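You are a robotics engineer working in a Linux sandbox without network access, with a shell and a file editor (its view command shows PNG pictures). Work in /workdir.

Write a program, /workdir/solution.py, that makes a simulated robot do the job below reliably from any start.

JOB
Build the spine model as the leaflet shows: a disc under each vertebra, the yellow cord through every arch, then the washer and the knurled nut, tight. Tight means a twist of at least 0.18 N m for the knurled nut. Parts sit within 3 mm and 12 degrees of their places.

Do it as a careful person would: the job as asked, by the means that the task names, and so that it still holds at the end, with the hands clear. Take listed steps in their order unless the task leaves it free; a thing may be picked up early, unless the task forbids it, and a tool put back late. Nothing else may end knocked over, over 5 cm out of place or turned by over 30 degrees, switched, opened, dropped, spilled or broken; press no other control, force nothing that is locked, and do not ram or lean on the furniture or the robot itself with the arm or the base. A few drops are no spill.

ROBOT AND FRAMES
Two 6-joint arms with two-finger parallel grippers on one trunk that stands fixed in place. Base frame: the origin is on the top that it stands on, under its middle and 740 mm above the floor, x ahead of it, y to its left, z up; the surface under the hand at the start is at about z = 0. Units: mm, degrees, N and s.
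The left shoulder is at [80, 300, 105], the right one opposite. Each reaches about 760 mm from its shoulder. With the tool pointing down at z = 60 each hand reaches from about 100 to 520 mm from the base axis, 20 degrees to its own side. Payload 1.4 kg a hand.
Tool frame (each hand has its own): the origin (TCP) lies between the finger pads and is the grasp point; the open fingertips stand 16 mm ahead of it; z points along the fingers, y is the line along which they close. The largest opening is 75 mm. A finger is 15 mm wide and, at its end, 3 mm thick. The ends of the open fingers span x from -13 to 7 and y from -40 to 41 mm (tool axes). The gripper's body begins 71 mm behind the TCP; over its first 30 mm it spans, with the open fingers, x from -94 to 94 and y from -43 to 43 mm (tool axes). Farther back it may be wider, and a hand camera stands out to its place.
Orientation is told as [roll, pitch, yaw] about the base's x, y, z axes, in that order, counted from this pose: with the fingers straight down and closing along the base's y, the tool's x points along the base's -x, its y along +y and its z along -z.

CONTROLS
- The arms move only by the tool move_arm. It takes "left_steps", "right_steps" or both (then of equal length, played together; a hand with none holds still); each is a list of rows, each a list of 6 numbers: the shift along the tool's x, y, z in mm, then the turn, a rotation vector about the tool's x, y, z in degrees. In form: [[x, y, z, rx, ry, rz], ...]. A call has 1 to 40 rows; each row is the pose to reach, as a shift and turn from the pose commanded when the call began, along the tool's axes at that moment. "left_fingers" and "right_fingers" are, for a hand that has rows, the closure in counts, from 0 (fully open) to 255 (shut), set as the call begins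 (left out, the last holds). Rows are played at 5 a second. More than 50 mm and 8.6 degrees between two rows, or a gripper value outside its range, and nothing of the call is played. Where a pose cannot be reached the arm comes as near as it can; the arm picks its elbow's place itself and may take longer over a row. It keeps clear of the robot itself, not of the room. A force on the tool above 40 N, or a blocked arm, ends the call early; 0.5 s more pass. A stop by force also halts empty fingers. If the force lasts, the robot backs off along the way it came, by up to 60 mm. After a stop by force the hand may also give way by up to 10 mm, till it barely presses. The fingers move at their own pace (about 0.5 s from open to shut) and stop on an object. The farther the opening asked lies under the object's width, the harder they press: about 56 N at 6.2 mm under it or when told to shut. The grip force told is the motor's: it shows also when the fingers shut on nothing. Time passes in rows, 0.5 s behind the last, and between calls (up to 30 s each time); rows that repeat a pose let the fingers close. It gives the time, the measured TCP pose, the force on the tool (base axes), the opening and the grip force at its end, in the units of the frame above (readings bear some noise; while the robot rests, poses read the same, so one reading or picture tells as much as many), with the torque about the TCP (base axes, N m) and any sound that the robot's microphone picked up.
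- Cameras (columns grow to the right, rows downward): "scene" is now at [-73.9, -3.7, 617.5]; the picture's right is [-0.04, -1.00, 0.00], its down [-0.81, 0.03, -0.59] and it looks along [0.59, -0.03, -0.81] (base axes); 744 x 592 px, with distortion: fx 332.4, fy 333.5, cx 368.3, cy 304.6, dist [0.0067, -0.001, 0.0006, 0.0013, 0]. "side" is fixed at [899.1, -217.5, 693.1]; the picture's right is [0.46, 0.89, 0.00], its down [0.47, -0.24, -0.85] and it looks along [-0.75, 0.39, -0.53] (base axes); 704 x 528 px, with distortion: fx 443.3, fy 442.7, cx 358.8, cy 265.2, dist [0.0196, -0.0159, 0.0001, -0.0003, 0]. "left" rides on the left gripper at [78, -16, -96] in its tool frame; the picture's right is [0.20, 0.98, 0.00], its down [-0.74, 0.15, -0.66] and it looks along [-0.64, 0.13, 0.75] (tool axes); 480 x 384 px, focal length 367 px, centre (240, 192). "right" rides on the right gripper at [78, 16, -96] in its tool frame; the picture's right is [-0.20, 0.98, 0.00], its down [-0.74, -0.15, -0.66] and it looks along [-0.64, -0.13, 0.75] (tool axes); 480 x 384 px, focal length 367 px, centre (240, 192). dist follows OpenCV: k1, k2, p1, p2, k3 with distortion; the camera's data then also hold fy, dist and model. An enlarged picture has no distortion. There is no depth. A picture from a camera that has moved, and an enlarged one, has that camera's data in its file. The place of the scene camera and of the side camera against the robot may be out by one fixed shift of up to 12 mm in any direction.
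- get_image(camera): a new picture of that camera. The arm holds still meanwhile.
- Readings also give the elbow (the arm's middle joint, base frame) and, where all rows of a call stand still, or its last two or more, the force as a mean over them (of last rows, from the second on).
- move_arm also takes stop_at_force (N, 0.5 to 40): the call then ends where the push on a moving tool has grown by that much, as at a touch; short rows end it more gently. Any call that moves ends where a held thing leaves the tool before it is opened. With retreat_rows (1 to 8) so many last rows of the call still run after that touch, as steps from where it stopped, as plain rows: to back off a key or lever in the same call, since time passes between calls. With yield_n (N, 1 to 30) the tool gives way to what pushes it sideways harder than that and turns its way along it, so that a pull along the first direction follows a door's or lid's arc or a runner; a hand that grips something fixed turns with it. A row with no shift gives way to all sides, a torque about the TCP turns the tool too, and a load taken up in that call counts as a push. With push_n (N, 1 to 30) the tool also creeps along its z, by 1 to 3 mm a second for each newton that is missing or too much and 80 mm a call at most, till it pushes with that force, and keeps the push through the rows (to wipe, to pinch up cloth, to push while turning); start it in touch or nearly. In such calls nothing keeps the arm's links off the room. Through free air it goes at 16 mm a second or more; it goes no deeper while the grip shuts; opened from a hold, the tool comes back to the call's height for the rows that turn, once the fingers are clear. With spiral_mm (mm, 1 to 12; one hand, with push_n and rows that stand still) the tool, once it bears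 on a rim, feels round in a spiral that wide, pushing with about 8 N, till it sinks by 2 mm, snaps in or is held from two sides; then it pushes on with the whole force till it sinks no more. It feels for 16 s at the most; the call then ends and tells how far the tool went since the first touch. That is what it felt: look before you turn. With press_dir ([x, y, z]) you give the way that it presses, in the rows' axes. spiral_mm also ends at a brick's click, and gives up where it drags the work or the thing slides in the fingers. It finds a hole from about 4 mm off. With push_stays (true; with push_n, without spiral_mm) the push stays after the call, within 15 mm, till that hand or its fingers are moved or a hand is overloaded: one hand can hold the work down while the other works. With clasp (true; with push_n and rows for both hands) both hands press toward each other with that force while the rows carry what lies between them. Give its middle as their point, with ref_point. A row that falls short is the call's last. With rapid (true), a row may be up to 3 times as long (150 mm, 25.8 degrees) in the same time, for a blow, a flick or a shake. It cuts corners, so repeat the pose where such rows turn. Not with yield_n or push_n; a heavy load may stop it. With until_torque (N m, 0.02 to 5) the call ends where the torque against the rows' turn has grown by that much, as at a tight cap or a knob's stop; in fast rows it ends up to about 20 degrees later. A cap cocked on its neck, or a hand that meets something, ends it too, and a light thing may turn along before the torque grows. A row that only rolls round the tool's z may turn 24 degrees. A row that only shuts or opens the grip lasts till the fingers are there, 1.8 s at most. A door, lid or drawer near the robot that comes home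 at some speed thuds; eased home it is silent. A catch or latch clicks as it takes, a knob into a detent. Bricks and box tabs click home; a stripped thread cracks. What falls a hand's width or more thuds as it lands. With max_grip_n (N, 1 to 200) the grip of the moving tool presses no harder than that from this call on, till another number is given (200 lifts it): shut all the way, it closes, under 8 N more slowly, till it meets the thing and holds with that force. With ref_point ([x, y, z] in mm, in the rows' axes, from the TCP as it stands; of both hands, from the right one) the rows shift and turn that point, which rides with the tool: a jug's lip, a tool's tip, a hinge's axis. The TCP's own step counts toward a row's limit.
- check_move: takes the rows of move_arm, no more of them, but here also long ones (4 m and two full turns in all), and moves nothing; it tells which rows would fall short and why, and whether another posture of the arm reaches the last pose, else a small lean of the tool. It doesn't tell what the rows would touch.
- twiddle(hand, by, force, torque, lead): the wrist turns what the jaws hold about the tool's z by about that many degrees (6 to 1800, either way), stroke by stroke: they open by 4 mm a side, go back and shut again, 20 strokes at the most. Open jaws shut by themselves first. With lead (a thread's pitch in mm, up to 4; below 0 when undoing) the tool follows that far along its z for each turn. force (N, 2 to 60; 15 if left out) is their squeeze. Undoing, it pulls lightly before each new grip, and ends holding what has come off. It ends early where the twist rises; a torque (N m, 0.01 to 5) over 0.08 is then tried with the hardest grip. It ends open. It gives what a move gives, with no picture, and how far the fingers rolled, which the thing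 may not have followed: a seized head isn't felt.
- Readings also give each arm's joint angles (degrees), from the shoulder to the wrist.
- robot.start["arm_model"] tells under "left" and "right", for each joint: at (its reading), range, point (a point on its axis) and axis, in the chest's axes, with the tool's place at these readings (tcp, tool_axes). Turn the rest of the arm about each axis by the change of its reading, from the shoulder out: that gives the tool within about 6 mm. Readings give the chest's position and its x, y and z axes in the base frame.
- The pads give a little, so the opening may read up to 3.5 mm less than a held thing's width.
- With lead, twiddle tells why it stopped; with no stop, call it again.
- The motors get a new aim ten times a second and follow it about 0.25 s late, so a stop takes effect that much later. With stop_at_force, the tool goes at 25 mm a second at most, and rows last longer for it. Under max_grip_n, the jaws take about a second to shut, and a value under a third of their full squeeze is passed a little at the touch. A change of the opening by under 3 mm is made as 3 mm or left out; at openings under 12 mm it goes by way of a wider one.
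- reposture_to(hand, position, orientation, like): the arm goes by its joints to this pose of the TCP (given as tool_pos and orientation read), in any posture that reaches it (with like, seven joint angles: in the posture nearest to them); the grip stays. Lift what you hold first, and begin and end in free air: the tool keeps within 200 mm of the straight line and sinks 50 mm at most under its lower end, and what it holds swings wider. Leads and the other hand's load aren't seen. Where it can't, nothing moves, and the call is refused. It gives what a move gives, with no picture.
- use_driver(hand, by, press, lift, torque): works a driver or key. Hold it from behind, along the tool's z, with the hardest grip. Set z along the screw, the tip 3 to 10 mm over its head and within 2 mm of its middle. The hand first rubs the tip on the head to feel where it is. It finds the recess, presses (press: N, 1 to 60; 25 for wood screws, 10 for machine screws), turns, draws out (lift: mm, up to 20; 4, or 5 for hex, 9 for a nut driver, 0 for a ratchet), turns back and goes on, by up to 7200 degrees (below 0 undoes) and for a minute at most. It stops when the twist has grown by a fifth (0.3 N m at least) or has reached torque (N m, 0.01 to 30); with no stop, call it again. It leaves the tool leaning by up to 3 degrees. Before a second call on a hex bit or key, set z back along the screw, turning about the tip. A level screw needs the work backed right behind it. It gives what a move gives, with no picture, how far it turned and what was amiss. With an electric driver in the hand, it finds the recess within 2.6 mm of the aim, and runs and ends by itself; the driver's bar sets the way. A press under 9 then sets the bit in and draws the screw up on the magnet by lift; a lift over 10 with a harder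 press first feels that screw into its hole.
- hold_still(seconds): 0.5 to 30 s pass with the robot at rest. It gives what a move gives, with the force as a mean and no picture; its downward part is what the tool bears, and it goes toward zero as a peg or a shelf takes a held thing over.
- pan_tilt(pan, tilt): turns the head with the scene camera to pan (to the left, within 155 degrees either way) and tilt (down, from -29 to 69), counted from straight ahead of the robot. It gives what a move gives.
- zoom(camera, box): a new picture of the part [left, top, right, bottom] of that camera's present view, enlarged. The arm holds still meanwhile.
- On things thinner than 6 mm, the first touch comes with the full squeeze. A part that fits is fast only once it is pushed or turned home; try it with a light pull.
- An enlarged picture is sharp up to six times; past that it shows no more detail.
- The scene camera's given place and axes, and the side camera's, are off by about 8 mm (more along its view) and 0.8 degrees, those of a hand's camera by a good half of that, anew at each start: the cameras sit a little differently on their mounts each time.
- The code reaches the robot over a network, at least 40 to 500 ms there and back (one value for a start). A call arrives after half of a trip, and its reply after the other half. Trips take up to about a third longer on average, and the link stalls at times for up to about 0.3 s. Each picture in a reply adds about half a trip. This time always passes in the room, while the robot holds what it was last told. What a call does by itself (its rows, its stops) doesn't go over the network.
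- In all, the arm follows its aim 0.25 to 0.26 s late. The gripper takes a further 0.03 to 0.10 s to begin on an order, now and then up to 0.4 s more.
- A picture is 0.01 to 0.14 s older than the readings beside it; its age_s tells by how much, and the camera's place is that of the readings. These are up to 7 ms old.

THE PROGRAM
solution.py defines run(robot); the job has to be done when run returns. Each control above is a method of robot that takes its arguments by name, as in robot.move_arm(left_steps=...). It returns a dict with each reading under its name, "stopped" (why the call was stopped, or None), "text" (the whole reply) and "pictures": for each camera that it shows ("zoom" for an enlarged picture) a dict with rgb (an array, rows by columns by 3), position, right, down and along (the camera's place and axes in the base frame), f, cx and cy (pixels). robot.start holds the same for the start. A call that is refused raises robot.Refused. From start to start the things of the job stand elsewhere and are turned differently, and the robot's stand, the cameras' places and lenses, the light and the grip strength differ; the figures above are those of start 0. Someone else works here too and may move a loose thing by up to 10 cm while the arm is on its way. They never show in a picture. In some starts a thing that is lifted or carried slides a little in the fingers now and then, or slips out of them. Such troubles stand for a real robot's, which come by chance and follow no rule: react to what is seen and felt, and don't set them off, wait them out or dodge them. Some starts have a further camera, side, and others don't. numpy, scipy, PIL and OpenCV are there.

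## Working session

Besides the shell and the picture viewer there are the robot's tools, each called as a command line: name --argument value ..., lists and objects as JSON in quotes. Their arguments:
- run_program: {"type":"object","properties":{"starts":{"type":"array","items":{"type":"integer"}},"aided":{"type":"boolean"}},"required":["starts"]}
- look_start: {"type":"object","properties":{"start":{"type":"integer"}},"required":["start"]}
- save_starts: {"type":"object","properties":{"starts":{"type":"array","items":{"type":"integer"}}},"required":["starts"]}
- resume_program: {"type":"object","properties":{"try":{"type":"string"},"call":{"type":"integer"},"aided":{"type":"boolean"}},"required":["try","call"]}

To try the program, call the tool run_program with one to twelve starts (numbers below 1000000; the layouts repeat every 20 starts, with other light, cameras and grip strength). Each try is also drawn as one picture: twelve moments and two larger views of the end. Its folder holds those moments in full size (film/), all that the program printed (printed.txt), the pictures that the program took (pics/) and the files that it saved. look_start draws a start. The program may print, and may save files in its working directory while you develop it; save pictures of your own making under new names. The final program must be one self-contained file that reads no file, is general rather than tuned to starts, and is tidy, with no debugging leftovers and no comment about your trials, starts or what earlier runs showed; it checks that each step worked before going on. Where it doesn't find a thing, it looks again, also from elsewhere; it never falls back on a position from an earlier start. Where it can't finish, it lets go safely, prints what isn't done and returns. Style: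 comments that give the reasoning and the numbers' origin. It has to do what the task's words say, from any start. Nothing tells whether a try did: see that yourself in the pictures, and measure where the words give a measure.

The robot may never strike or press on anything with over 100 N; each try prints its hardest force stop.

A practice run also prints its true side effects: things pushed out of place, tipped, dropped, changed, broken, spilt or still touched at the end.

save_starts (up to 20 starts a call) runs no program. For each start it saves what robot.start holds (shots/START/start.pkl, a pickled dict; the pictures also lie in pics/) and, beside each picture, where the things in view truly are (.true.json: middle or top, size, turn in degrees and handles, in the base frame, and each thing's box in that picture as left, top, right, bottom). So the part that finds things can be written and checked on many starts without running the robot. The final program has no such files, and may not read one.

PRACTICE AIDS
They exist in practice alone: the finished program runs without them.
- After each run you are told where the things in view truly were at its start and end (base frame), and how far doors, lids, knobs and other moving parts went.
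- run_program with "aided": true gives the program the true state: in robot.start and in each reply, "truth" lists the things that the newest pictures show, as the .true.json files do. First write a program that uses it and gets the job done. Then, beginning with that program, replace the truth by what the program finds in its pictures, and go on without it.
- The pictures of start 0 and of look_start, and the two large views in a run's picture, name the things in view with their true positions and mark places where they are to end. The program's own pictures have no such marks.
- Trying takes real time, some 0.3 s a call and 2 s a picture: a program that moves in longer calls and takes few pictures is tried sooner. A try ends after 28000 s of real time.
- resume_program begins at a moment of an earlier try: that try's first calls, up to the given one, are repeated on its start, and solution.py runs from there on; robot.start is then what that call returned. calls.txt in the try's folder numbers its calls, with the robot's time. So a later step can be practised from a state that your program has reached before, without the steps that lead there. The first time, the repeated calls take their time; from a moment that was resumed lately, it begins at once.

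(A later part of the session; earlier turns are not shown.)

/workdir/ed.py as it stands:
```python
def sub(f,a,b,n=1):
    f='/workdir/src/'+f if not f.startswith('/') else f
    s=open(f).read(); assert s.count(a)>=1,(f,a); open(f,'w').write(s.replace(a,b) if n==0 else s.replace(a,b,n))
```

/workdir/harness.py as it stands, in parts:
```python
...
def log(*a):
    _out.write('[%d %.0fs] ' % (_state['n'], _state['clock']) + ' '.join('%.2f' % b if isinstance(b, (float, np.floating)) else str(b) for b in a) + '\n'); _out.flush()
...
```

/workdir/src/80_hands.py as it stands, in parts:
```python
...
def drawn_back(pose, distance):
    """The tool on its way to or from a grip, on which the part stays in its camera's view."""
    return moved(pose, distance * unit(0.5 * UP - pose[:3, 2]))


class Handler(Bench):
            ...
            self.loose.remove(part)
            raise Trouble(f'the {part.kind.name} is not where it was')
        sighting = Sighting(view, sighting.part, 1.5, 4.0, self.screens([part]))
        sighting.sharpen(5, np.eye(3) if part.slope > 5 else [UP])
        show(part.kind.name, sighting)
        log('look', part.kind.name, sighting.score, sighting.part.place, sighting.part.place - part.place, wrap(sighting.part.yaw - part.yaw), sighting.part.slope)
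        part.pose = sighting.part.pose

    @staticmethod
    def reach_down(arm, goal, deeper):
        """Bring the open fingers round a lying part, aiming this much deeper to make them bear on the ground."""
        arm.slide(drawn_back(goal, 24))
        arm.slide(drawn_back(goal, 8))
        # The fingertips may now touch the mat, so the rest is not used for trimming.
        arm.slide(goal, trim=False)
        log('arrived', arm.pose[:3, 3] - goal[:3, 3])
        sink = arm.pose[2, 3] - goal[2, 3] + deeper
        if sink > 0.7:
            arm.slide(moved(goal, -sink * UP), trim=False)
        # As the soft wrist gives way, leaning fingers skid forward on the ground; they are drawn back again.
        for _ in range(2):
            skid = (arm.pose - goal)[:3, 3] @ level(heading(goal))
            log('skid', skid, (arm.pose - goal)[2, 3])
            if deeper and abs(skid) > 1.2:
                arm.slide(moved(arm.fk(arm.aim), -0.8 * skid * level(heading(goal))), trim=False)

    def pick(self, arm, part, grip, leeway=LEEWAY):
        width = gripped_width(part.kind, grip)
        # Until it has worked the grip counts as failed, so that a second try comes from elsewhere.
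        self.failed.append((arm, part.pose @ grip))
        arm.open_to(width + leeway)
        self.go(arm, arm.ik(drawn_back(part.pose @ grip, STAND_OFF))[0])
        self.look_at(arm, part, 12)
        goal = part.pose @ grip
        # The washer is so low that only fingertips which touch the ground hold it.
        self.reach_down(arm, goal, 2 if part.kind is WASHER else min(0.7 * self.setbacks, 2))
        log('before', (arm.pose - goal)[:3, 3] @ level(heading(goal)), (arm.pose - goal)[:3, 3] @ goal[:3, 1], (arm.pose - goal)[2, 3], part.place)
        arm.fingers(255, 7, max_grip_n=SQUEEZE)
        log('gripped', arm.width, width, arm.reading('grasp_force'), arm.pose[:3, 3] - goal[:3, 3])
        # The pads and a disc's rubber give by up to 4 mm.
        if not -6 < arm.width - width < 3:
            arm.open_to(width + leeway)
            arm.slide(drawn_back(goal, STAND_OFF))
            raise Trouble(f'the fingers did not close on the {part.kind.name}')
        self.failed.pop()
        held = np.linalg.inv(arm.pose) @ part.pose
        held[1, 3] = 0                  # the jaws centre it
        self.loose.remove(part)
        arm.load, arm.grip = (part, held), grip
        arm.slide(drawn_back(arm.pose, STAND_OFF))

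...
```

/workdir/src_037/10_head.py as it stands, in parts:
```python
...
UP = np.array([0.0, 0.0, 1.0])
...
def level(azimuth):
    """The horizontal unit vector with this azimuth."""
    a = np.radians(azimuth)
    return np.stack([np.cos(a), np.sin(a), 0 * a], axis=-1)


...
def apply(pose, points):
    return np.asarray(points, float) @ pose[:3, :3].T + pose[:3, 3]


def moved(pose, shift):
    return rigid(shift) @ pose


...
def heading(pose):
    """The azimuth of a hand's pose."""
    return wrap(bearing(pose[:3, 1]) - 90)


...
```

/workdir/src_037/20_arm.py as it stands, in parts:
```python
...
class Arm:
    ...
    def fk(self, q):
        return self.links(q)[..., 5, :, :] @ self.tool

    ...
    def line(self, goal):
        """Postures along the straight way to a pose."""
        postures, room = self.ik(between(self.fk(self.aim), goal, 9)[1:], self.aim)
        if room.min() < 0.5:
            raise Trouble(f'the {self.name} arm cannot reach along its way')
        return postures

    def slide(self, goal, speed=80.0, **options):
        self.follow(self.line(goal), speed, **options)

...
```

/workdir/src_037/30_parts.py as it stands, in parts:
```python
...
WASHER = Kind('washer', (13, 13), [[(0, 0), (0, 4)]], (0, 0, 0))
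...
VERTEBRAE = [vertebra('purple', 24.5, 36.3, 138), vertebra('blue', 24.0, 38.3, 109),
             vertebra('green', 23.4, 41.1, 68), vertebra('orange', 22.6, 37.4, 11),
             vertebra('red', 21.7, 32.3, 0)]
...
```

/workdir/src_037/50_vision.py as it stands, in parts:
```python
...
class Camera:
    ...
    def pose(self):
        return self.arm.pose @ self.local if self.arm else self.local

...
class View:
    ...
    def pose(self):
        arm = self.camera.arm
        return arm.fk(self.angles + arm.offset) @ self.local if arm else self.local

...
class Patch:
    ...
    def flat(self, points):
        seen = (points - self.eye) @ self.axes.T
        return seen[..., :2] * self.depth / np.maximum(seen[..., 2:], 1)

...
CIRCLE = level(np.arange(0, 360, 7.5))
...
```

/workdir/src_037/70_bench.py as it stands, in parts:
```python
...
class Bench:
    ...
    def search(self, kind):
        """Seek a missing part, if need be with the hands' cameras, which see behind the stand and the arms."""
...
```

```bash
cd /workdir && ./py "
L=[]
for run,ns in (('042_start109',(68,79,130,140,150)),('042_start65',(100,164)),('042_start114',(89,)),('037_start118',(395,407)),('041_start117',(66,)),('036_start94',(396,))):
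    L+=[cv2.imdecode(i,1) for n,t,i in stream(f'runs/{run}/shown.pkl') if n in ns]
mont(L,'/tmp/a.png',5,300)
"; cat src/50_vision.py
```

```text
# ------------------------------------------------------------------ seeing

def picture_pose(picture):
    pose = rigid(picture['position'])
    pose[:3, :3] = Rotation.from_matrix(np.c_[picture['right'], picture['down'], picture['along']]).as_matrix()
    return pose


class Camera:
    """The scene camera or, with an arm, a hand's camera."""

    def __init__(self, link, name, arm=None):
        self.link, self.name, self.arm = link, name, arm
        picture = link.robot.start['pictures'][name]
        self.size = np.array(picture['rgb'].shape[1::-1])
        self.f, self.middle = picture['f'], np.array([picture['cx'], picture['cy']])
        self.given = self.carried(picture)
        self.mount = np.zeros(6)        # error of the given place, in the camera's own axes

    def carried(self, picture):
        """The picture's given pose against what carries the camera."""
        carrier = self.arm.fk(self.arm.read) if self.arm else np.eye(4)
        return np.linalg.inv(carrier) @ picture_pose(picture)

    @property
    def local(self):
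        return self.given @ rigid(self.mount[:3], self.mount[3:])

    @property
    def pose(self):
        return self.arm.pose @ self.local if self.arm else self.local

    def look(self, point=None, half=None):
        """A whole picture, or one enlarged to show this many mm round a point."""
        if point is None:
            return View(self, self.link.call('get_image', camera=self.name)['pictures'][self.name])
        seen = apply(np.linalg.inv(self.pose), point)
        # Enlarging more than six times shows nothing new.
        share = np.clip(2 * half * self.f * np.linalg.norm(seen) / seen[2] ** 2 / self.size[1], 1 / 6, 1)
        low = np.clip(self.middle + self.f * seen[:2] / seen[2] - share * self.size / 2, 0, (1 - share) * self.size)
        box = [int(v) for v in (*low, *(low + share * self.size))]
        return View(self, self.link.call('zoom', camera=self.name, box=box)['pictures']['zoom'])


class View:
    """A picture. Its pose is worked out anew each time, so it follows the calibration."""

    def __init__(self, camera, picture):
        self.camera, self.rgb, self.f = camera, np.asarray(picture['rgb'], np.uint8), picture['f']
        self.middle = np.array([picture['cx'], picture['cy']]) - 0.5    # given for pixel corners
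        self.given = camera.carried(picture)
        self.angles = camera.arm.q - camera.arm.offset if camera.arm else None

    @property
    def local(self):
        return self.given @ rigid(self.camera.mount[:3], self.camera.mount[3:])

    @property
    def pose(self):
        arm = self.camera.arm
        return arm.fk(self.angles + arm.offset) @ self.local if arm else self.local

    @property
    def lens(self):
        """The projection of directions in the base frame."""
        return np.c_[self.f * np.eye(3, 2), [*self.middle, 1]] @ self.pose[:3, :3].T

    def pixels(self, points):
        seen = apply(np.linalg.inv(self.pose), points)
        return self.middle + self.f * seen[..., :2] / np.maximum(seen[..., 2:], 1)

    def border(self, points):
        """How many pixels inside the picture the points lie."""
        at = self.pixels(points)
        return np.minimum(at, np.array(self.rgb.shape[1::-1]) - 1 - at).min(axis=-1)

    def colours(self, points):
        """The picture resampled at a grid of points."""
        at = self.pixels(points).astype(np.float32)
        stride = np.median(np.linalg.norm(np.diff(at, axis=1), axis=2))
        rgb = cv2.GaussianBlur(self.rgb, (0, 0), min(stride, 20) / 2.5) if stride > 1.3 else self.rgb
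        return cv2.remap(rgb, at[..., 0], at[..., 1], cv2.INTER_CUBIC, borderMode=cv2.BORDER_REPLICATE)


class Stencil(View):
    """A view in which only that is light which an earlier one from the same place does not show."""

    def __init__(self, view, earlier):
        vars(self).update(vars(view))
        now, before = (cv2.GaussianBlur(np.float32(each.rgb), (0, 0), 1.0) + 1 for each in (view, earlier))

        def laid_over(creep):
            warp = (np.eye(3) + np.outer([*creep, 0], UP)) @ view.lens @ np.linalg.inv(earlier.lens)
            return cv2.warpPerspective(before, warp, now.shape[1::-1], borderMode=cv2.BORDER_REPLICATE)

        # A resting arm may creep by a few pixels unread, and the exposure differs from picture to picture.
        window = cv2.createHanningWindow(now.shape[1::-1], cv2.CV_32F)
        creep = cv2.phaseCorrelate(np.log(laid_over((0, 0))[..., 1]), np.log(now[..., 1]), window)[0]
        then = laid_over(np.multiply(creep, np.hypot(*creep) < 12))
        ratios = (now / then).reshape(-1, 3)
        counts, edges = np.histogram(ratios[:, 1], 50, (0.7, 1.4))
        then *= np.median(ratios[np.abs(ratios[:, 1] - edges[np.argmax(counts)]) < 0.05], axis=0)
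        # Grain makes a difference of up to 4 per cent, and more along sharp edges.
        change = np.abs(now - then) - 0.15 * (cv2.dilate(then, None) - cv2.erode(then, None))
        light = np.interp((change / (np.minimum(now, then) + 25)).max(axis=2), [0.04, 0.14], [100, 200])
        self.rgb = np.uint8(np.dstack([light] * 3))


def on_level(eye, through, z):
    """Where the ray from the eye through a point reaches height z."""
    return eye + (through - eye) * (z - eye[2]) / (through[2] - eye[2])


class Patch:
    """An upright cut-out of a view round a point, measured in mm at that point's distance.

    Outlines are matched against the direction of its edges, whose strength is capped,
    so neither the light nor the background's contrast matters much.
    """

    def __init__(self, view, centre, half, scale, tone, screens=None, smear=0.0):
        self.view, self.centre, self.scale = view, np.asarray(centre, float), scale
        self.eye = view.pose[:3, 3]
        self.depth = np.linalg.norm(self.centre - self.eye)
        along = unit(self.centre - self.eye)
        right = unit(np.cross(along, UP))
        self.axes = np.array([right, np.cross(along, right), along])
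        self.half = int(half * scale)
        ticks = np.arange(-self.half, self.half + 1) / scale
        self.points = self.point(np.stack(np.meshgrid(ticks, ticks), axis=-1))
        self.rgb = cv2.blur(view.colours(self.points), (1, 2 * int(smear * scale) + 1))
        self.shown = (view.border(self.points) > 2).astype(np.uint8)
        if screens is not None:
            spots, radii, depths = self.circles(screens[0], screens[1] + 1.5)
            hides = (depths > 10) & (depths < self.depth + 10) & (np.abs(spots).max(axis=1) < half + radii)
            for spot, radius in zip(spots[hides] * scale + self.half, radii[hides] * scale):
                cv2.circle(self.shown, (int(spot[0]), int(spot[1])), int(radius), 0, -1)
        smooth = cv2.GaussianBlur(np.log(self.rgb.astype(np.float32) + 12), (0, 0), 1.0)
        gx, gy = (cv2.Scharr(smooth, -1, k, 1 - k) / 32 for k in (1, 0))
        strength = np.sqrt((gx * gx + gy * gy).mean(axis=2)) + 1e-6
        grain = max(0.008, 3 * np.percentile(strength, 25))
        # Two layers hold an edge's direction without its sign, two the rise of the thing's own tone.
        plain = np.dstack([(gx * gx - gy * gy).mean(axis=2), 2 * (gx * gy).mean(axis=2)])
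        rise = np.dstack([gx @ tone, gy @ tone])
        self.toned = np.any(tone)
        self.field = np.dstack([plain / (strength * (strength + grain))[..., None],
                                rise / (np.linalg.norm(rise, axis=2, keepdims=True) + 2 * grain)])
        self.field = (self.field * self.shown[..., None]).astype(np.float32)

    def point(self, shift):
        return self.centre + shift @ self.axes[:2]

    def flat(self, points):
        seen = (points - self.eye) @ self.axes.T
        return seen[..., :2] * self.depth / np.maximum(seen[..., 2:], 1)

    def circles(self, centres, radii):
        depth = (centres - self.eye) @ self.axes[2]
        return self.flat(centres), radii * self.depth / np.maximum(depth, 1), depth

    def at(self, image, spots):
        index = np.clip(np.round(spots * self.scale).astype(int) + self.half, 0, 2 * self.half)
        return image[index[:, 1], index[:, 0]]

    def scores(self, outline, reach):
        """The outline's fit, 1 at best, for every shift up to reach (across, down) in mm.

        An outline has a row for each sample: x, y, outward normal, weight, and 1 if the
        thing's tone falls outward there.
        """
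        half = self.half - np.round(np.broadcast_to(reach, 2) * self.scale).astype(int)
        spots = outline[:, :2] * self.scale + half
        keep = ((spots >= 0) & (spots < 2 * half)).all(axis=1)
        spots, (nx, ny, weight, edge) = spots[keep], outline[keep, 2:].T
        signed = 0.5 * edge * self.toned
        values = np.c_[(1 - signed) * (nx * nx - ny * ny), (1 - signed) * 2 * nx * ny, -signed * nx, -signed * ny]
        template = np.zeros((2 * half[1] + 1, 2 * half[0] + 1, 4), np.float32)
        for corner in ((0, 0), (0, 1), (1, 0), (1, 1)):
            cell = spots.astype(int) + corner
            share = (1 - np.abs(spots - cell)).prod(axis=1) * weight / outline[:, 4].sum()
            np.add.at(template, (cell[:, 1], cell[:, 0]), values * share[:, None])
        return cv2.matchTemplate(self.field, template, cv2.TM_CCORR)

    def match(self, outline, reach):
        """The best fit and the shift that gives it."""
        scores = self.scores(outline, reach)
        row, column = np.unravel_index(np.argmax(scores), scores.shape)
        top = np.array([summit(scores[row], column), summit(scores[:, column], row)])
        return scores[row, column], (top - (np.array(scores.shape[::-1]) - 1) / 2) / self.scale

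    def adjust(self, outline_of, doubts):
        """The values (mm or degrees, each about 0) that lay an outline finely on the edges near it."""
        outline = outline_of(np.zeros(len(doubts)))
        outline = outline[self.at(self.shown, outline[:, :2]) > 0]
        if len(outline) < 8:
            return np.zeros(len(doubts))
        spots, normals = outline[:, :2], outline[:, 2:4]
        rates = []
        for change in np.eye(len(doubts)):
            other = outline_of(change)[:, :4]
            other = other[cKDTree(other * [1, 1, 3, 3]).query(outline[:, :4] * [1, 1, 3, 3])[1]]
            rates.append(((other[:, :2] - spots) * unit(normals + other[:, 2:])).sum(axis=1))
        rates = np.clip(np.transpose(rates), -1.3, 1.3)
        ticks = np.arange(-25, 26) / 10
        at = ((spots[:, None] + ticks[:, None] * normals[:, None]) * self.scale + self.half).astype(np.float32)
        across = cv2.remap(cv2.GaussianBlur(self.rgb.astype(np.float32), (0, 0), 0.7), at, None, cv2.INTER_CUBIC)
        steep = (np.gradient(across, 0.1 * self.scale, axis=1) ** 2).mean(axis=2) + 1e-3
        values = np.zeros(len(doubts))
        for window in np.geomspace(1.0, 0.9 / self.scale, 14):
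            pull = steep * np.exp(-0.5 * ((ticks - (rates @ values)[:, None]) / window) ** 2) + 1e-12
            # An edge counts in full from about three grey levels a pixel, and is good to 0.3 mm.
            weight = outline[:, 4] * pull.max(axis=1) / (pull.max(axis=1) + 9) / 0.3 ** 2
            values = np.linalg.solve(rates.T * weight @ rates + np.diag(1 / np.square(doubts)),
                                     rates.T * weight @ (pull @ ticks / pull.sum(axis=1)))
        return values

    def locate(self, outline, reach):
        """The best fit of a rigid outline, and its finely adjusted shift."""
        score, shift = self.match(outline, reach)
        doubts = np.clip(np.broadcast_to(reach, 2), 1e-3, 1)
        return score, shift + self.adjust(lambda more: outline + np.r_[shift + more, 0, 0, 0, 0], doubts)

    def share_shown(self, outline, shift):
        return np.average(self.at(self.shown, outline[:, :2] + shift), weights=outline[:, 4])


def summit(values, index):
    """The top of the parabola through a maximum and its neighbours."""
    if not 0 < index < len(values) - 1:
        return float(index)
    before, top, after = values[index - 1:index + 2]
    return index + 0.5 * (before - after) / min(before - 2 * top + after, -1e-9)


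def samples(polygon, weight=1.0, edge=1.0):
    """Outline rows along a closed convex polygon, about one to the mm."""
    sides = np.roll(polygon, -1, axis=0) - polygon
    along = np.r_[0, np.cumsum(np.linalg.norm(sides, axis=1))]
    count = int(along[-1]) + 8
    at = (np.arange(count) + 0.5) * along[-1] / count
    k = np.searchsorted(along, at) - 1
    spots = polygon[k] + unit(sides[k]) * (at - along[k])[:, None]
    normals = unit(sides[k])[:, ::-1] * [1, -1]
    normals *= np.sign(((spots - polygon.mean(axis=0)) * normals).sum())
    return np.c_[spots, normals, np.full(count, weight * along[-1] / count), np.full(count, edge)]


CIRCLE = level(np.arange(0, 360, 7.5))


def silhouette(clouds):
    """The outline of the union of the convex hulls of some flat point clouds."""
    hulls = [cv2.convexHull(cloud.astype(np.float32))[:, 0].astype(float) for cloud in clouds]
    outline = np.vstack([samples(hull) for hull in hulls])
    low = outline[:, :2].min(axis=0) - 2
    filled = np.zeros(((outline[:, :2].max(axis=0) + 2 - low) * 4).astype(int)[::-1], np.uint8)
    for hull in hulls:
        cv2.fillConvexPoly(filled, np.round((hull - low) * 4).astype(np.int32), 1)
    outside = np.round((outline[:, :2] + 0.5 * outline[:, 2:4] - low) * 4).astype(int)
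    return outline[filled[outside[:, 1], outside[:, 0]] == 0]


def rod_clouds(patch, shape, pose):
    ends = [patch.circles(apply(pose, end.reshape(-1, 3)), shape.radii) for end in (shape.starts, shape.ends)]
    return list(np.hstack([spots[:, None] + radii[:, None, None] * CIRCLE[::2, :2] for spots, radii, _ in ends]))


def part_outline(patch, kind, pose):
    """A part's silhouette, the near rim of its top and the rim of its hole."""
    def ring(half_axes, z):
        return patch.flat(apply(pose, CIRCLE * [*half_axes, 0] + z * UP))

    clouds = [np.vstack([ring(kind.half_axes - inset, z) for inset, z in rings]) for rings in kind.pieces]
    outline = [silhouette(clouds + rod_clouds(patch, kind.shape, pose))]
    # The top's edges fade out as the view gets grazing.
    plain = min(1, 5 * unit(patch.eye - pose[:3, 3] - kind.height * pose[:3, 2]) @ pose[:3, 2] - 0.15)
    if plain > 0 and not isinstance(patch.view, Stencil):
        weight = plain * (0.5 if kind.hue is None else 0.2)
        rim = samples(ring(kind.half_axes - kind.pieces[-1][-1][0], kind.height), weight, 0)
        hole = ring([kind.hole] * 2, kind.height)
        inward = unit(np.roll(hole, 1, axis=0) - np.roll(hole, -1, axis=0))[:, ::-1] * [-1, 1]
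        outline += [rim[rim[:, 2:4] @ (patch.axes[:2] @ pose[:3, 2]) < 0],
                    np.c_[hole, inward, np.tile([1.3 * plain, kind is DISC], (len(hole), 1))]]
    return np.vstack(outline)


class Sighting:
    """A part's match in one view, sought up to reach mm from where it is expected."""

    def __init__(self, view, part, reach, scale, screens=None):
        self.kind, self.reach = part.kind, reach
        shape = part.kind.shape
        extent = np.linalg.norm(np.maximum(-shape.low, shape.high) * [1, 0, 1]) + 6
        # A disc is lighter than the mat, but not than what shows behind it once it is lifted.
        tone = part.kind.tone * (part.kind is not DISC or part.place[2] < 40)
        if isinstance(view, Stencil):
            tone = -NUT.tone
        self.patch = Patch(view, part.top, extent + np.max(reach), scale, tone, screens)
        self.fit(part.pose)

    def fit(self, pose):
        """Match the part as it is turned in this pose."""
        part = Part(self.kind, pose).with_top(self.patch.centre)
        self.outline = part_outline(self.patch, self.kind, part.pose)
        score, self.shift = self.patch.match(self.outline, self.reach)
        self.shown = self.patch.share_shown(self.outline, self.shift)
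        self.score = score / max(self.shown, 0.5)
        self.part = part.with_top(self.patch.point(self.shift))
        return score

    def sharpen(self, depth=5.0, axes=(), turn=4.0, across=1.0):
        """Fit finely; the distance, told by the apparent size, and the turns may change by about so much."""
        start = self.part

        def changed(values):
            pose = turned(start.pose, values[3:] @ np.reshape(axes, (-1, 3)), start.top)
            return moved(pose, values[:2] @ self.patch.axes[:2] + values[2] * unit(start.top - self.patch.eye))

        values = self.patch.adjust(lambda v: part_outline(self.patch, self.kind, changed(v)),
                                   [across, 1, depth] + [turn] * len(axes))
        self.part = Part(self.kind, changed(values))
        self.shift = self.patch.flat(self.part.top)
        self.outline = part_outline(self.patch, self.kind, self.part.pose) - np.r_[self.shift, 0, 0, 0, 0]
        return self

    def at_height(self, z):
        """The part slid along the line of sight until its top is at height z."""
        return self.part.with_top(on_level(self.patch.eye, self.part.top, z))

    def colour(self, radius, percentile=50):
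        """Hue, saturation and value on a circle round the hole; on a vertebra below the top, which may glare."""
        height = 8 if self.kind in VERTEBRAE else self.kind.height
        spots = self.patch.flat(apply(self.part.pose, CIRCLE * radius + height * UP))
        shown = self.patch.at(self.patch.shown, spots) > 0
        rgb = np.percentile(self.patch.at(self.patch.rgb, spots[shown] if shown.any() else spots), percentile, axis=0)
        return cv2.cvtColor(np.uint8([[rgb]]), cv2.COLOR_RGB2HSV)[0, 0].astype(float)

    def convinces(self, least=0.5):
        """Whether the outline fits and the colour is right."""
        hue, saturation, value = self.colour(9)
        if self.kind.hue is not None:
            nearest = min(VERTEBRAE, key=lambda kind: abs(wrap(2 * (kind.hue - hue))))
            return self.score > least and saturation > 80 and nearest is self.kind
        dark = value < 0.52 * self.colour(self.kind.radius + 6, 80)[2]
        return self.score > least and (dark if self.kind is NUT else not dark and saturation < 80)


def orient(sightings, axes, steps):
    """Turn a part about these axes, by ever finer steps, while its sightings fit it better."""
    def total(pose):
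        return np.mean([sighting.fit(pose) for sighting in sightings])

    best = sightings[0].part.pose
    score = total(best)
    for step in steps:
        for _ in range(4 * bool(axes)):
            poses = [rigid(turn=way * step * np.array(axis)) @ best for axis in axes for way in (-1, 1)]
            scores = [total(pose) for pose in poses]
            if max(scores) <= score:
                break
            best, score = poses[np.argmax(scores)], max(scores)
    return total(best)


def find_yaw(sighting):
    poses = [rigid(turn=yaw * UP) for yaw in range(0, 360, 12)]
    sighting.fit(max(poses, key=sighting.fit))


def find_attitude(sightings, may_lean):
    """Refine a lying part's turn; it counts as leaning only if that fits clearly better."""
    yaw = [UP] if sightings[0].kind in VERTEBRAE else []
    first = sightings[0].part
    for sighting in sightings:
        sighting.fit(rigid(turn=first.yaw * UP))
    flat_score = orient(sightings, yaw, (6, 3, 1.5))
    best = sightings[0].part.pose
    if may_lean:
        leaning = [first.pose] + [rigid(turn=22 * axis) @ best for axis in level(np.arange(0, 360, 45))]
        sightings[0].fit(max(leaning, key=lambda pose: sum(sighting.fit(pose) for sighting in sightings)))
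        score = orient(sightings, yaw + [(1, 0, 0), (0, 1, 0)], (8, 4, 2))
        if score > flat_score + 0.04 and sightings[0].part.slope > 9:
            best = sightings[0].part.pose
    for sighting in sightings:
        sighting.fit(best)


class Plan:
    """Several views joined into one that looks straight down."""

    pose = rigid((-1e3, 0, 1e6))

    def __init__(self, views):
        self.views = views

    def border(self, points):
        return np.max([view.border(points) for view in self.views], axis=0)

    def colours(self, points):
        best = np.argmax([view.border(points) for view in self.views], axis=0)
        return np.choose(best[..., None], [view.colours(points) for view in self.views])

    def view_of(self, point):
        return max(self.views, key=lambda view: view.border(point))


def rounded(half_sides, corner):
    """The rim of a rectangle with round corners."""
    return CIRCLE * corner + np.sign(CIRCLE + 1e-6) * [half_sides[0] - corner, half_sides[1] - corner, 0]


def find_plate(plan, near, rim, tone, yaws, reach, scale):
    """Fit and pose of a level plate; what lies above or below the height of near shows shifted in the plan."""
    patch = Patch(plan, near, np.linalg.norm(rim.max(axis=0)) + reach + 4, scale, np.float32(tone))
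    ray = near - plan.views[0].pose[:3, 3]
    rims = [apply(rigid(near, yaw * UP), rim) - rim[:, 2:] * ray / ray[2] for yaw in yaws]
    fits = [(*patch.match(silhouette([patch.flat(rim)]), reach), yaw) for rim, yaw in zip(rims, yaws)]
    score, shift, yaw = max(fits, key=lambda fit: fit[0])
    return score, rigid(patch.point(shift), yaw * UP)


def find_leaflet(view, near):
    """The leaflet's pose, from the black square of its last picture."""
    square = apply(near @ rigid(turn=(0, LEAFLET_LEAN - 90, 0)), rounded((35.5, 35.5), 11) + [48, -160, 0])
    patch = Patch(view, square.mean(axis=0), 160, 0.6, NUT.tone)
    score, shift = patch.match(silhouette([patch.flat(square)]), (110, 25))
    show('leaflet', patch, silhouette([patch.flat(square)]), shift, score)
    return moved(near, (score > 0.4) * (on_level(patch.eye, patch.point(shift), patch.centre[2]) - patch.centre))


def find_equipment(plan, mat):
    """The pose of the equipment right of the mat, from the dark line along its foot."""
    across = np.arange(-MAT_HALF[1] - 90, -MAT_HALF[1] + 10)
    grid = np.dstack(np.meshgrid(np.arange(-120, 300, 2.0), across, 0.0, indexing='ij'))
    light = np.median(np.log(plan.colours(apply(mat, grid))[..., 0] + 12.0), axis=0)
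    dip = (np.minimum(np.roll(light, 12), np.roll(light, -12)) - light)[12:-12]
    return mat @ rigid((0, across[12 + np.nonzero(dip >= dip.max() - abs(dip.max()) / 4)[0][-1]], 0))


def find_cord_tip(view, tip, reach, scale, screens=None):
    """Patch, fit and shift of the cord's last 25 mm; it tapers over the last 9."""
    patch = Patch(view, tip, reach + 28, scale, hue_tone(25), screens)
    rings = [(np.cos(a), 9 * np.sin(a) - 9) for a in np.linspace(0, np.pi / 2, 8)] + [(1, -60)]
    outline = silhouette([patch.flat(np.vstack([tip + r * CORD_RADIUS * CIRCLE + z * UP for r, z in rings]))])
    outline = outline[outline[:, 1] < 22]
    outline[outline[:, 1] < 5, 4] *= 2          # only the end tells the height
    score, shift = patch.locate(outline, reach)
    show('cord', patch, outline, shift, score)
    return patch, score, shift


def candidates(plan, kind, mat, leaflet):
    """The likeliest places of a part's top, from its hole and its colour or rim."""
    patch = Patch(plan, apply(mat, [70, 30, kind.height]), 410, 1.0, kind.tone)
    outline = [samples(kind.hole * CIRCLE[:, :2], 3.0, kind is DISC) * [1, 1, -1, -1, 1, 1]]
    if kind.hue is None:
        outline.append(samples((kind.radius - 0.5) * CIRCLE[:, :2]))
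    scores = patch.scores(np.vstack(outline), 385)
    if kind.hue is not None:
        hue, saturation, _ = cv2.split(cv2.cvtColor(patch.rgb, cv2.COLOR_RGB2HSV))
        alike = np.clip(1.5 - np.abs(wrap(2.0 * hue - 2 * kind.hue)) / 16, 0, 1) * (saturation > 90)
        scores = scores + cv2.blur(alike, (25, 25))[25:-25, 25:-25] - 0.7
    rows, columns = np.nonzero((scores == ndimage.maximum_filter(scores, 31)) & (scores > 0.12))
    places = patch.point(np.c_[columns, rows] - 385.0)[np.argsort(-scores[rows, columns])]
    # The leaflet shows look-alikes of every part; in the plan it fans out behind its foot.
    behind, beside, _ = apply(np.linalg.inv(leaflet), places).T
    return places[(behind < 3) | (np.abs(beside) > 210 + 0.25 * behind)]


def inside_mat(mat, point):
    """How far inside the mat's edge a point lies."""
    return (MAT_HALF - np.abs(apply(np.linalg.inv(mat), point)[..., :2])).min(axis=-1)


def rod_patch(view, foot, low, high, reach, scale, screens=None):
    """Patch and outline of the rod between two heights; smearing it lengthwise smooths the thread."""
    half, heights = max((high - low) / 2 + 1, reach + 6), np.arange(low, high)
    patch = Patch(view, foot + (low + high) / 2 * UP, half, scale, WASHER.tone, screens, 1.0)
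    spots, radii, _ = patch.circles(foot + np.outer(heights, UP),
                                    np.where(heights > THREAD_START, THREAD_RADIUS, ROD_RADIUS))
    return patch, np.array([[x + side * r, y, side, 0, 1, 0] for (x, y), r in zip(spots, radii) for side in (-1, 1)])


def locate_rod(patch, outline, reach):
    """Fit and shift of the rod in one patch; a strip of the cord behind it may be as wide, but is yellow."""
    fits = patch.scores(outline, (reach, 0))[0]
    columns = np.arange(len(fits)) - len(fits) // 2
    colourful = cv2.cvtColor(patch.rgb, cv2.COLOR_RGB2HSV)[:, patch.half + columns, 1].mean(axis=0) / 255
    rough = np.array([columns[np.argmax(fits - colourful / 2 - np.abs(columns) / patch.scale / 100)] / patch.scale, 0])
    score, shift = patch.locate(outline + np.r_[rough, 0, 0, 0, 0], (0.6, 0))
    return score / max(patch.share_shown(outline, rough), 0.4), rough + shift


def find_rod(cuts, near, reach):
    """The place on which several patches of the rod agree; one alone is easily misled by the cord."""
    ticks = np.arange(-reach, reach, 0.2)
    shifts = np.array([(x, y, 0) for x in ticks for y in ticks])
    total = 0
    for patch, outline in cuts:
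        fits = patch.scores(outline, (reach, 0))[0]
        total += np.interp(shifts @ patch.axes[0], (np.arange(len(fits)) - len(fits) // 2) / patch.scale, fits, 0, 0)
    return near + shifts[np.argmax(total)]


def find_fingertip(view, arm, side):
    """Patch, fit and shift of one fingertip of the hand that carries the camera."""
    inner = side * arm.width / 2
    patch = Patch(view, apply(arm.pose, [FINGER_EDGE, inner, 16]), 30, 3.0, NUT.tone)
    outline = silhouette([patch.flat(apply(arm.pose, FINGERTIP * [1, side, 1] + [FINGER_EDGE, inner, 16]))])
    outline = outline[np.linalg.norm(outline[:, :2], axis=1) < 14]
    score, shift = patch.locate(outline, 14)
    show('tip', patch, outline, shift, score)
    return patch, score, shift
```

View /tmp/a.png

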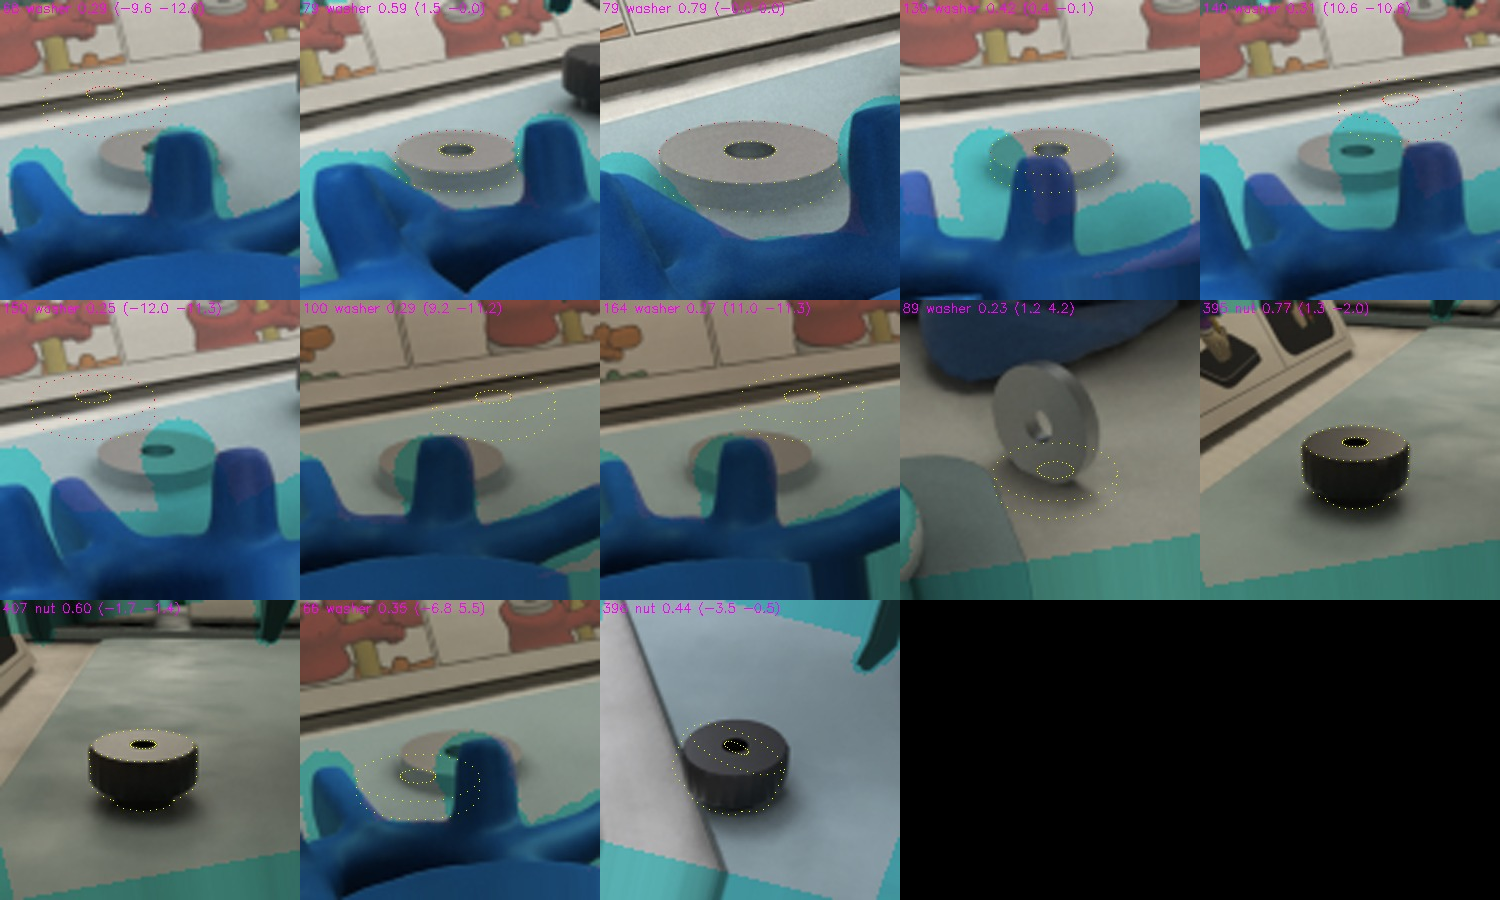

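```bash
cd /workdir && cat > /tmp/an2.py <<'E'
import glob,re,numpy as np,cv2
R=[]
for f in sorted(glob.glob('runs/040_*/out.txt')):
    for l in open(f):
        if ' TEST ' in l:
            v=[float(x) for x in l.split('TEST')[1].split()]
            if v[2]>0: R.append([v[3],v[4],v[9]<18,v[5]-v[3],v[6]-v[4],int(f.split('start')[1].split('/')[0])])
num=lambda s:[float(x) for x in re.findall(r'-?\d+\.?\d*',s)]
for f in sorted(glob.glob('runs/042_*/out.txt')):
    L=[l for l in open(f) if re.search('before|gripped|CARRIED|TROUBLE',l)]
    for a,b,c in zip(L,L[1:],L[2:]):
        if 'before' in a and 'gripped' in b:
            v=num(a.split('before')[1]); g=num(b.split('gripped')[1])
            R.append([v[0],v[2],(g[0]<18)+0.5*('left the tool' in c),0,g[5]-v[2],int(f.split('start')[1].split('/')[0])])
R=np.array(R,float)
im=np.full((700,1100,3),255,np.uint8)
P=lambda a,z:(int(450+70*a),int(350-120*z))
for a in range(-6,9): cv2.line(im,P(a,-3),P(a,3),(230,)*3 if a else (150,)*3); cv2.putText(im,str(a),P(a,-2.8),0,.5,(0,0,0))
for z in range(-2,3): cv2.line(im,P(-7,z),P(9,z),(230,)*3 if z else (150,)*3); cv2.putText(im,str(z),P(-6.3,z),0,.5,(0,0,0))
for a,z,m,da,dz,s in R:
    cv2.circle(im,P(a,z),5,(0,0,255) if m>=1 else (0,160,255) if m else (0,160,0),-1 if m else 1)
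    if m: cv2.putText(im,'%d %.1f'%(s,dz),P(a+.1,z),0,.4,(0,0,0))
cv2.imwrite('/tmp/a.png',im)
E
python3 /tmp/an2.py; grep -n -A6 'FINGERTIP =' src/*.py | head -30
```

```text
src/40_space.py:12:FINGERTIP = np.array([(-1.3, 0, 0), (0, 0, -1.3), (0, 2.5, 0), (-11, 0, 0), (-11, 2.5, 0), (0, -0.5, -16),
src/40_space.py-13-                      (0, 5.5, -16), (0, -1, -36), (0, 8.9, -36), (-41, -1, -36)])
src/40_space.py-14-
src/40_space.py-15-
src/40_space.py-16-def hand_balls(side, width):
src/40_space.py-17-    """Balls (centre, radius) that fill the fingers, the gripper's body and its camera."""
src/40_space.py-18-    out = []
```

View /tmp/a.png

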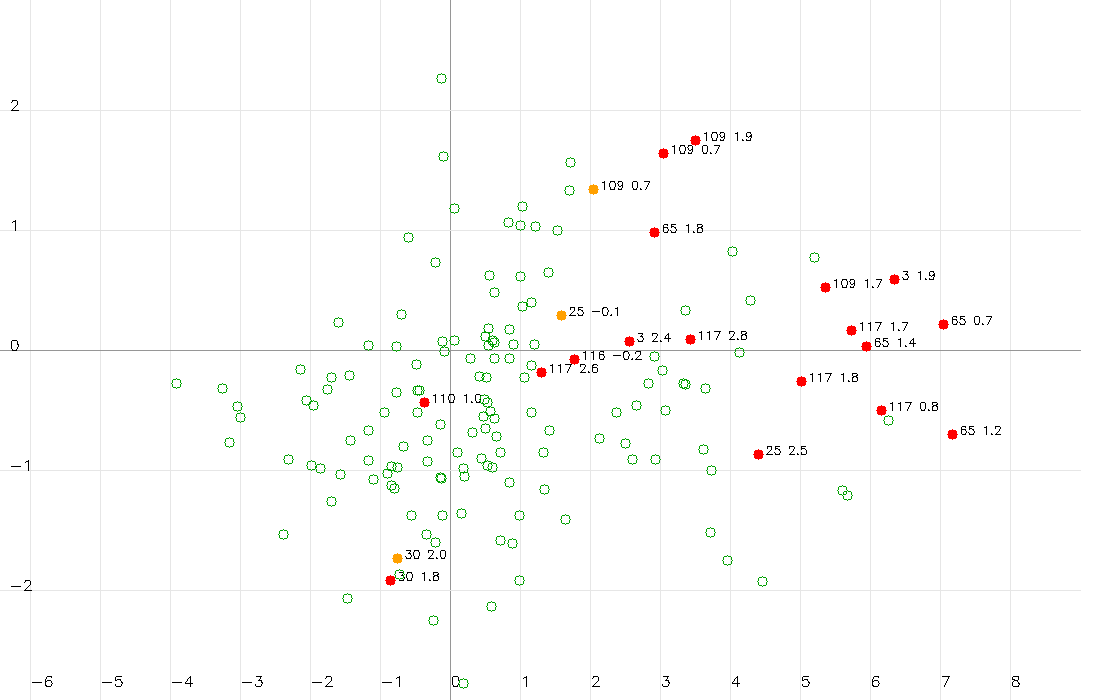

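```bash
cd /workdir && cat > /tmp/e.py <<'E'
from ed import sub
import re
s=open('src/80_hands.py').read()
a=s.index("    @staticmethod\n    def reach_down"); b=s.index("    def pick(")
s=s[:a]+'''    @staticmethod
    def touch_ground(arm, goal):
        """Make the open fingertips bear lightly on the ground, at the place that the goal means."""
        ahead = level(heading(goal))
        arm.slide(moved(arm.fk(arm.aim), -2.5 * UP), trim=False)
        for _ in range(2):
            # The soft wrist lets leaning fingers skid forward. And as the camera looks from low
            # down, ground that is higher than it seemed means that the part is nearer.
            past = (arm.pose - goal)[:3, 3] @ (ahead + 1.5 * UP) + 1
            log('skid', past, (arm.pose - goal)[2, 3])
            if abs(past) > 1.5:
                arm.slide(moved(arm.fk(arm.aim), -np.clip(0.8 * past, -2, 3) * ahead), trim=False)

'''+s[b:]
open('src/80_hands.py','w').write(s)
sub('80_hands.py','''        # The washer is so low that only fingertips which touch the ground hold it.
        self.reach_down(arm, goal, 2 if part.kind is WASHER else min(0.7 * self.setbacks, 2))
''','''        arm.slide(drawn_back(goal, 24))
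        arm.slide(drawn_back(goal, 8))
        # The fingertips may now touch the mat, so the rest is not used for trimming.
        arm.slide(goal, trim=False)
        log('arrived', arm.pose[:3, 3] - goal[:3, 3])
        sink = arm.pose[2, 3] - goal[2, 3] + min(0.7 * self.setbacks, 2)
        if sink > 0.7:
            arm.slide(moved(goal, -sink * UP), trim=False)
        # The jolt of closing may lift free fingertips by 2 mm, half the washer's height.
        if part.kind is WASHER:
            self.touch_ground(arm, goal)
''')
sub('50_vision.py','''        """Hue, saturation and value on a circle round the hole; on a vertebra below the top, which may glare."""
        height = 8 if self.kind in VERTEBRAE else self.kind.height
        spots = self.patch.flat(apply(self.part.pose, CIRCLE * radius + height * UP))
''','''        """Hue, saturation and value on a circle round the hole; on a tall part below the top, which may glare."""
        spots = self.patch.flat(apply(self.part.pose, CIRCLE * radius + min(self.kind.height, 8) * UP))
''')
E
python3 - < /tmp/e.py; cat src/40_space.py; ./py "
print([n for n,_ in stream('runs/042_start116/states.pkl')])
job=load_state('042_start116',89)
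arm=job.arms[0]; print(arm.range, job.leaflet[:3,3])
part=[p for p in job.loose if p.kind is WASHER][0]
for tilt in (30,45,48,52):
  for az in (-20,-10,0,10):
    g=grip_pose(tilt,az); q,room=arm.ik(np.array([drawn_back(part.pose@g,b) for b in (0,20,50)]))
    print(tilt,az,room,q[0],clearance(arm,q,job.things(arm,[part,job.other(arm)]),33,floor=-99))
"
```

```text
# --------------------------------------------------------- keeping clear

# A finger in the tool frame, from pictures of one hand by the other: at each z its
# flared edge's x and its thickness. Its other edge runs straight, at FINGER_EDGE.
FINGER = [(16, -4, 3), (10, -9, 4.5), (5, -13, 5.5), (0, -17, 6.5), (-7, -23, 8), (-15, -31, 10),
          (-25, -42, 13), (-35, -54, 16), (-45, -68, 20), (-58, -91, 24)]
FINGER_EDGE = 7.0
LINK_BALLS = 11         # so many of an arm's balls, the last ones, lie behind the hand
# The hull of its last 36 mm as its own camera shows it, from the inner corner at that edge.
FINGERTIP = np.array([(-1.3, 0, 0), (0, 0, -1.3), (0, 2.5, 0), (-11, 0, 0), (-11, 2.5, 0), (0, -0.5, -16),
                      (0, 5.5, -16), (0, -1, -36), (0, 8.9, -36), (-41, -1, -36)])


def hand_balls(side, width):
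    """Balls (centre, radius) that fill the fingers, the gripper's body and its camera."""
    out = []
    for z, flare, thick in FINGER:
        r = thick / 2
        for x in np.linspace(flare + r, FINGER_EDGE - r, int((FINGER_EDGE - flare) / max(r * 1.3, 4)) + 1):
            out += [(x, s * (width / 2 + r), min(z, 16 - r), r) for s in (-1, 1)]
    out += [(-85, y, -69, 6) for y in range(-24, 25, 8)]
    out += [(x, y, -75, 12) for x in range(-72, 1, 14) for y in (-32, -16, 0, 16, 32)]
    out += [(-84, 0, -96, 15)] + [(-44, 0, z, 32) for z in (-110, -140, -170)]
    out += [(x, -side * (x + 14) * 0.18, -116, 7) for x in range(0, 75, 12)]
    return np.array(out + [(89, -side * 19, -110, 18)])


def arm_balls(arm, postures, width=None, load=None):
    """Centres (for each posture) and radii of the balls of hand and load, then of the links."""
    links = arm.links(postures)
    hand = hand_balls(arm.side, arm.width if width is None else width)
    if load:
        held = load[0].kind.shape.balls
        hand = np.vstack([hand, np.c_[apply(load[1], held[:, :3]), held[:, 3]]])
    p = arm.points
    groups = [(5, apply(arm.tool, hand[:, :3]), hand[:, 3]),
              (3, np.array([p[3], p[4], p[4] + 25 * arm.axes[4]]), [48, 42, 42]),
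              (2, np.linspace(p[2], p[3], 6)[:-1] + [0, 0, 30], [62, 45, 45, 45, 45]),
              (1, np.linspace(p[1], p[2], 5)[1:-1], [45] * 3)]
    centres = [balls @ links[:, j, :3, :3].transpose(0, 2, 1) + links[:, None, j, :3, 3] for j, balls, _ in groups]
    return np.concatenate(centres, axis=1), np.concatenate([radii for *_, radii in groups])


def clearance(arm, postures, things, width=None, load=None, floor=MAT_TOP):
    """For each posture, the least gap up to 40 mm to the things, each a (shape, pose) or the other arm."""
    centres, radii = arm_balls(arm, postures, width, load)
    gaps = np.minimum(centres[..., 2] - floor - radii, 40)
    for thing in things:
        if isinstance(thing, Arm):
            gaps[:, 0] = np.minimum(gaps[:, 0], arms_apart(arm, postures, thing, thing.q, width, load))
            continue
        shape, pose = thing
        local = (centres - pose[:3, 3]) @ pose[:3, :3]
        near = np.maximum(shape.low - local, local - shape.high).max(axis=2) - radii < gaps
        if near.any():
            gaps[near] = np.minimum(gaps[near], shape.distance(local[near]) - np.broadcast_to(radii, near.shape)[near])
    # The robot's guard, which goes by the motors, keeps the hand off its own upper arm and off a box round either base.
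    elbow = arm.links(postures)[:, 1] @ np.r_[arm.points[2], 1]
    own = [np.linalg.norm(centres - arm.points[1] - s * (elbow[:, None, :3] - arm.points[1]), axis=2) - 55
           for s in (0, 0.2, 0.4, 0.6)]
    own += [beyond(np.abs(each - arm.points[0] * [1, side, 0]) - [50, 112, 80]) for side in (-1, 1)
            for each in (centres, arm_balls(arm, postures - arm.offset, width, load)[0])]
    gaps[:, :-LINK_BALLS] = np.minimum(gaps, np.min(own, axis=0) - radii)[:, :-LINK_BALLS]
    return gaps.min(axis=1)


def arms_apart(arm, postures, other, at, width=None, load=None):
    """The gap to the other arm at a posture, both as it is and as the robot's guard reckons it from the motors."""
    gaps = []
    for as_read in (0, 1):
        mine, my_radii = arm_balls(arm, postures - as_read * arm.offset, width, load)
        theirs, their_radii = arm_balls(other, at[None] - as_read * other.offset, load=other.load)
        theirs, their_radii = np.vstack([theirs[0], other.points[:2]]), np.r_[their_radii, 55, 55]
        apart = cdist(mine.reshape(-1, 3), theirs) - their_radii
        gaps.append((apart.min(axis=1).reshape(len(postures), -1) - my_radii).min(axis=1) - 5)
    return np.minimum(*gaps)


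def dense(way, step=1.5):
    """The corners of a way in joint space, joined by postures this many degrees apart."""
    legs = [np.linspace(a, b, int(np.abs(b - a).max() / step) + 2)[1:] for a, b in zip(way[:-1], way[1:])]
    return np.vstack(legs)


def find_way(arm, goal, things, margin=14.0):
    """Postures from here to the goal that keep the margin, or what the two ends have of it."""
    ends = np.array([arm.q, goal])
    at_ends = clearance(arm, ends, things, load=arm.load)

    def free(a, b):
        way = dense([a, b])
        # The margin is asked in full from 12 degrees away from either end.
        away = np.abs(way[:, None] - ends).max(axis=2) / 12
        needed = np.minimum(margin, (at_ends - 1 + away * (margin - np.minimum(at_ends, 0))).min(axis=1))
        return all((clearance(arm, way[k::4], things, load=arm.load) >= needed[k::4]).all()
                   for k in range(min(4, len(way))))

    if free(*ends):
        return dense(ends)
    # Two trees grow from the ends toward random postures, mostly near the direct way.
    random = np.random.default_rng(0)
    trees = [[[ends[0]]], [[ends[1]]]]
    for attempt in range(700):
        near = ends[0] + random.random() * (ends[1] - ends[0])
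        target = near + random.normal(size=6) * (10 + attempt / 10) + [0, -10, 10, 0, 0, 0]
        if arm.room(target) < 3 or clearance(arm, target[None], things, load=arm.load)[0] < margin:
            continue
        reached = []
        for tree in trees:
            branch = min(tree, key=lambda b: np.abs(b[-1] - target).max())
            for start in (tree[0], branch)[:1 + (branch is not tree[0])]:
                if free(start[-1], target):
                    tree.append(start + [target])
                    reached.append(tree[-1])
                    break
        if len(reached) == 2:
            way = reached[0] + reached[1][-2::-1]
            for k in range(len(way) - 2, 0, -1):
                if free(way[k - 1], way[k + 1]):
                    del way[k]
            return dense(way)
    raise Trouble(f'the {arm.name} arm finds no free way')
[69, 81, 89]
[[-148.  173.]
 [ -88.  118.]
 [   2.  175.]
 [ -88.   88.]
 [   2.  178.]
 [-118.  118.]] [555.58 -34.96   0.06]
30 -20 [-99. -99. -99.] [  2.54  83.13  -4.59  71.41  81.4  -15.13] [-8.01 -1.72  4.57]
30 -10 [-99. -99. -99.] [ 3.38 81.77 -1.89 69.81 86.7  -5.73] [-7.5   0.02  6.54]
30 0 [-99. -99. -99.] [ 4.25 81.31 -0.92 68.93 92.12  3.66] [-6.06 -1.01  8.07]
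30 10 [-99. -99. -99.] [ 5.1  82.64 -3.63 71.05 97.46 13.08] [-6.99 -1.22  9.11]
45 -20 [64.06 66.3  63.86] [  1.07  50.19  66.06  20.34  76.74 -13.64] [-14.41  -5.12   3.75]
45 -10 [66.57 68.95 66.75] [ 2.82 48.98 68.57 17.69 84.92 -5.1 ] [-10.03  -3.31   5.23]
45 0 [66.81 69.21 67.03] [ 4.61 48.86 68.81 17.43 93.26  3.26] [-7.24 -0.87  7.68]
45 10 [64.82 67.1  64.73] [  6.38  49.82  66.82  19.54 101.5   11.73] [-4.14  1.63 10.77]
48 -20 [69.93 72.34 70.58] [  0.76  47.97  71.93  13.75  75.82 -13.15] [-16.71  -7.44   1.88]
48 -10 [71.22 74.92 73.5 ] [ 2.7  46.78 74.38 11.07 84.58 -4.91] [-12.19  -5.15   3.85]
48 0 [71.33 75.05 73.79] [ 4.69 46.67 74.62 10.81 93.48  3.14] [-8.61 -2.02  6.71]
48 10 [70.39 73.12 71.46] [  6.64  47.61  72.67  12.95 102.29  11.31] [-9.08  1.08 10.16]
52 -20 [72.34 72.29 71.73] [  0.36  45.66  78.8    5.23  74.63 -12.4 ] [-18.86 -10.66  -0.8 ]
52 -10 [73.49 77.36 81.76] [ 2.54 44.51 81.21  2.52 84.12 -4.62] [-15.04  -7.65   1.97]
52 0 [73.6  77.48 82.57] [ 4.79 44.4  81.45  2.26 93.77  2.95] [-10.46  -3.58   5.33]
52 10 [72.69 73.44 72.96] [  7.    45.31  79.53   4.42 103.32  10.65] [-12.51  -6.12   9.35]
```

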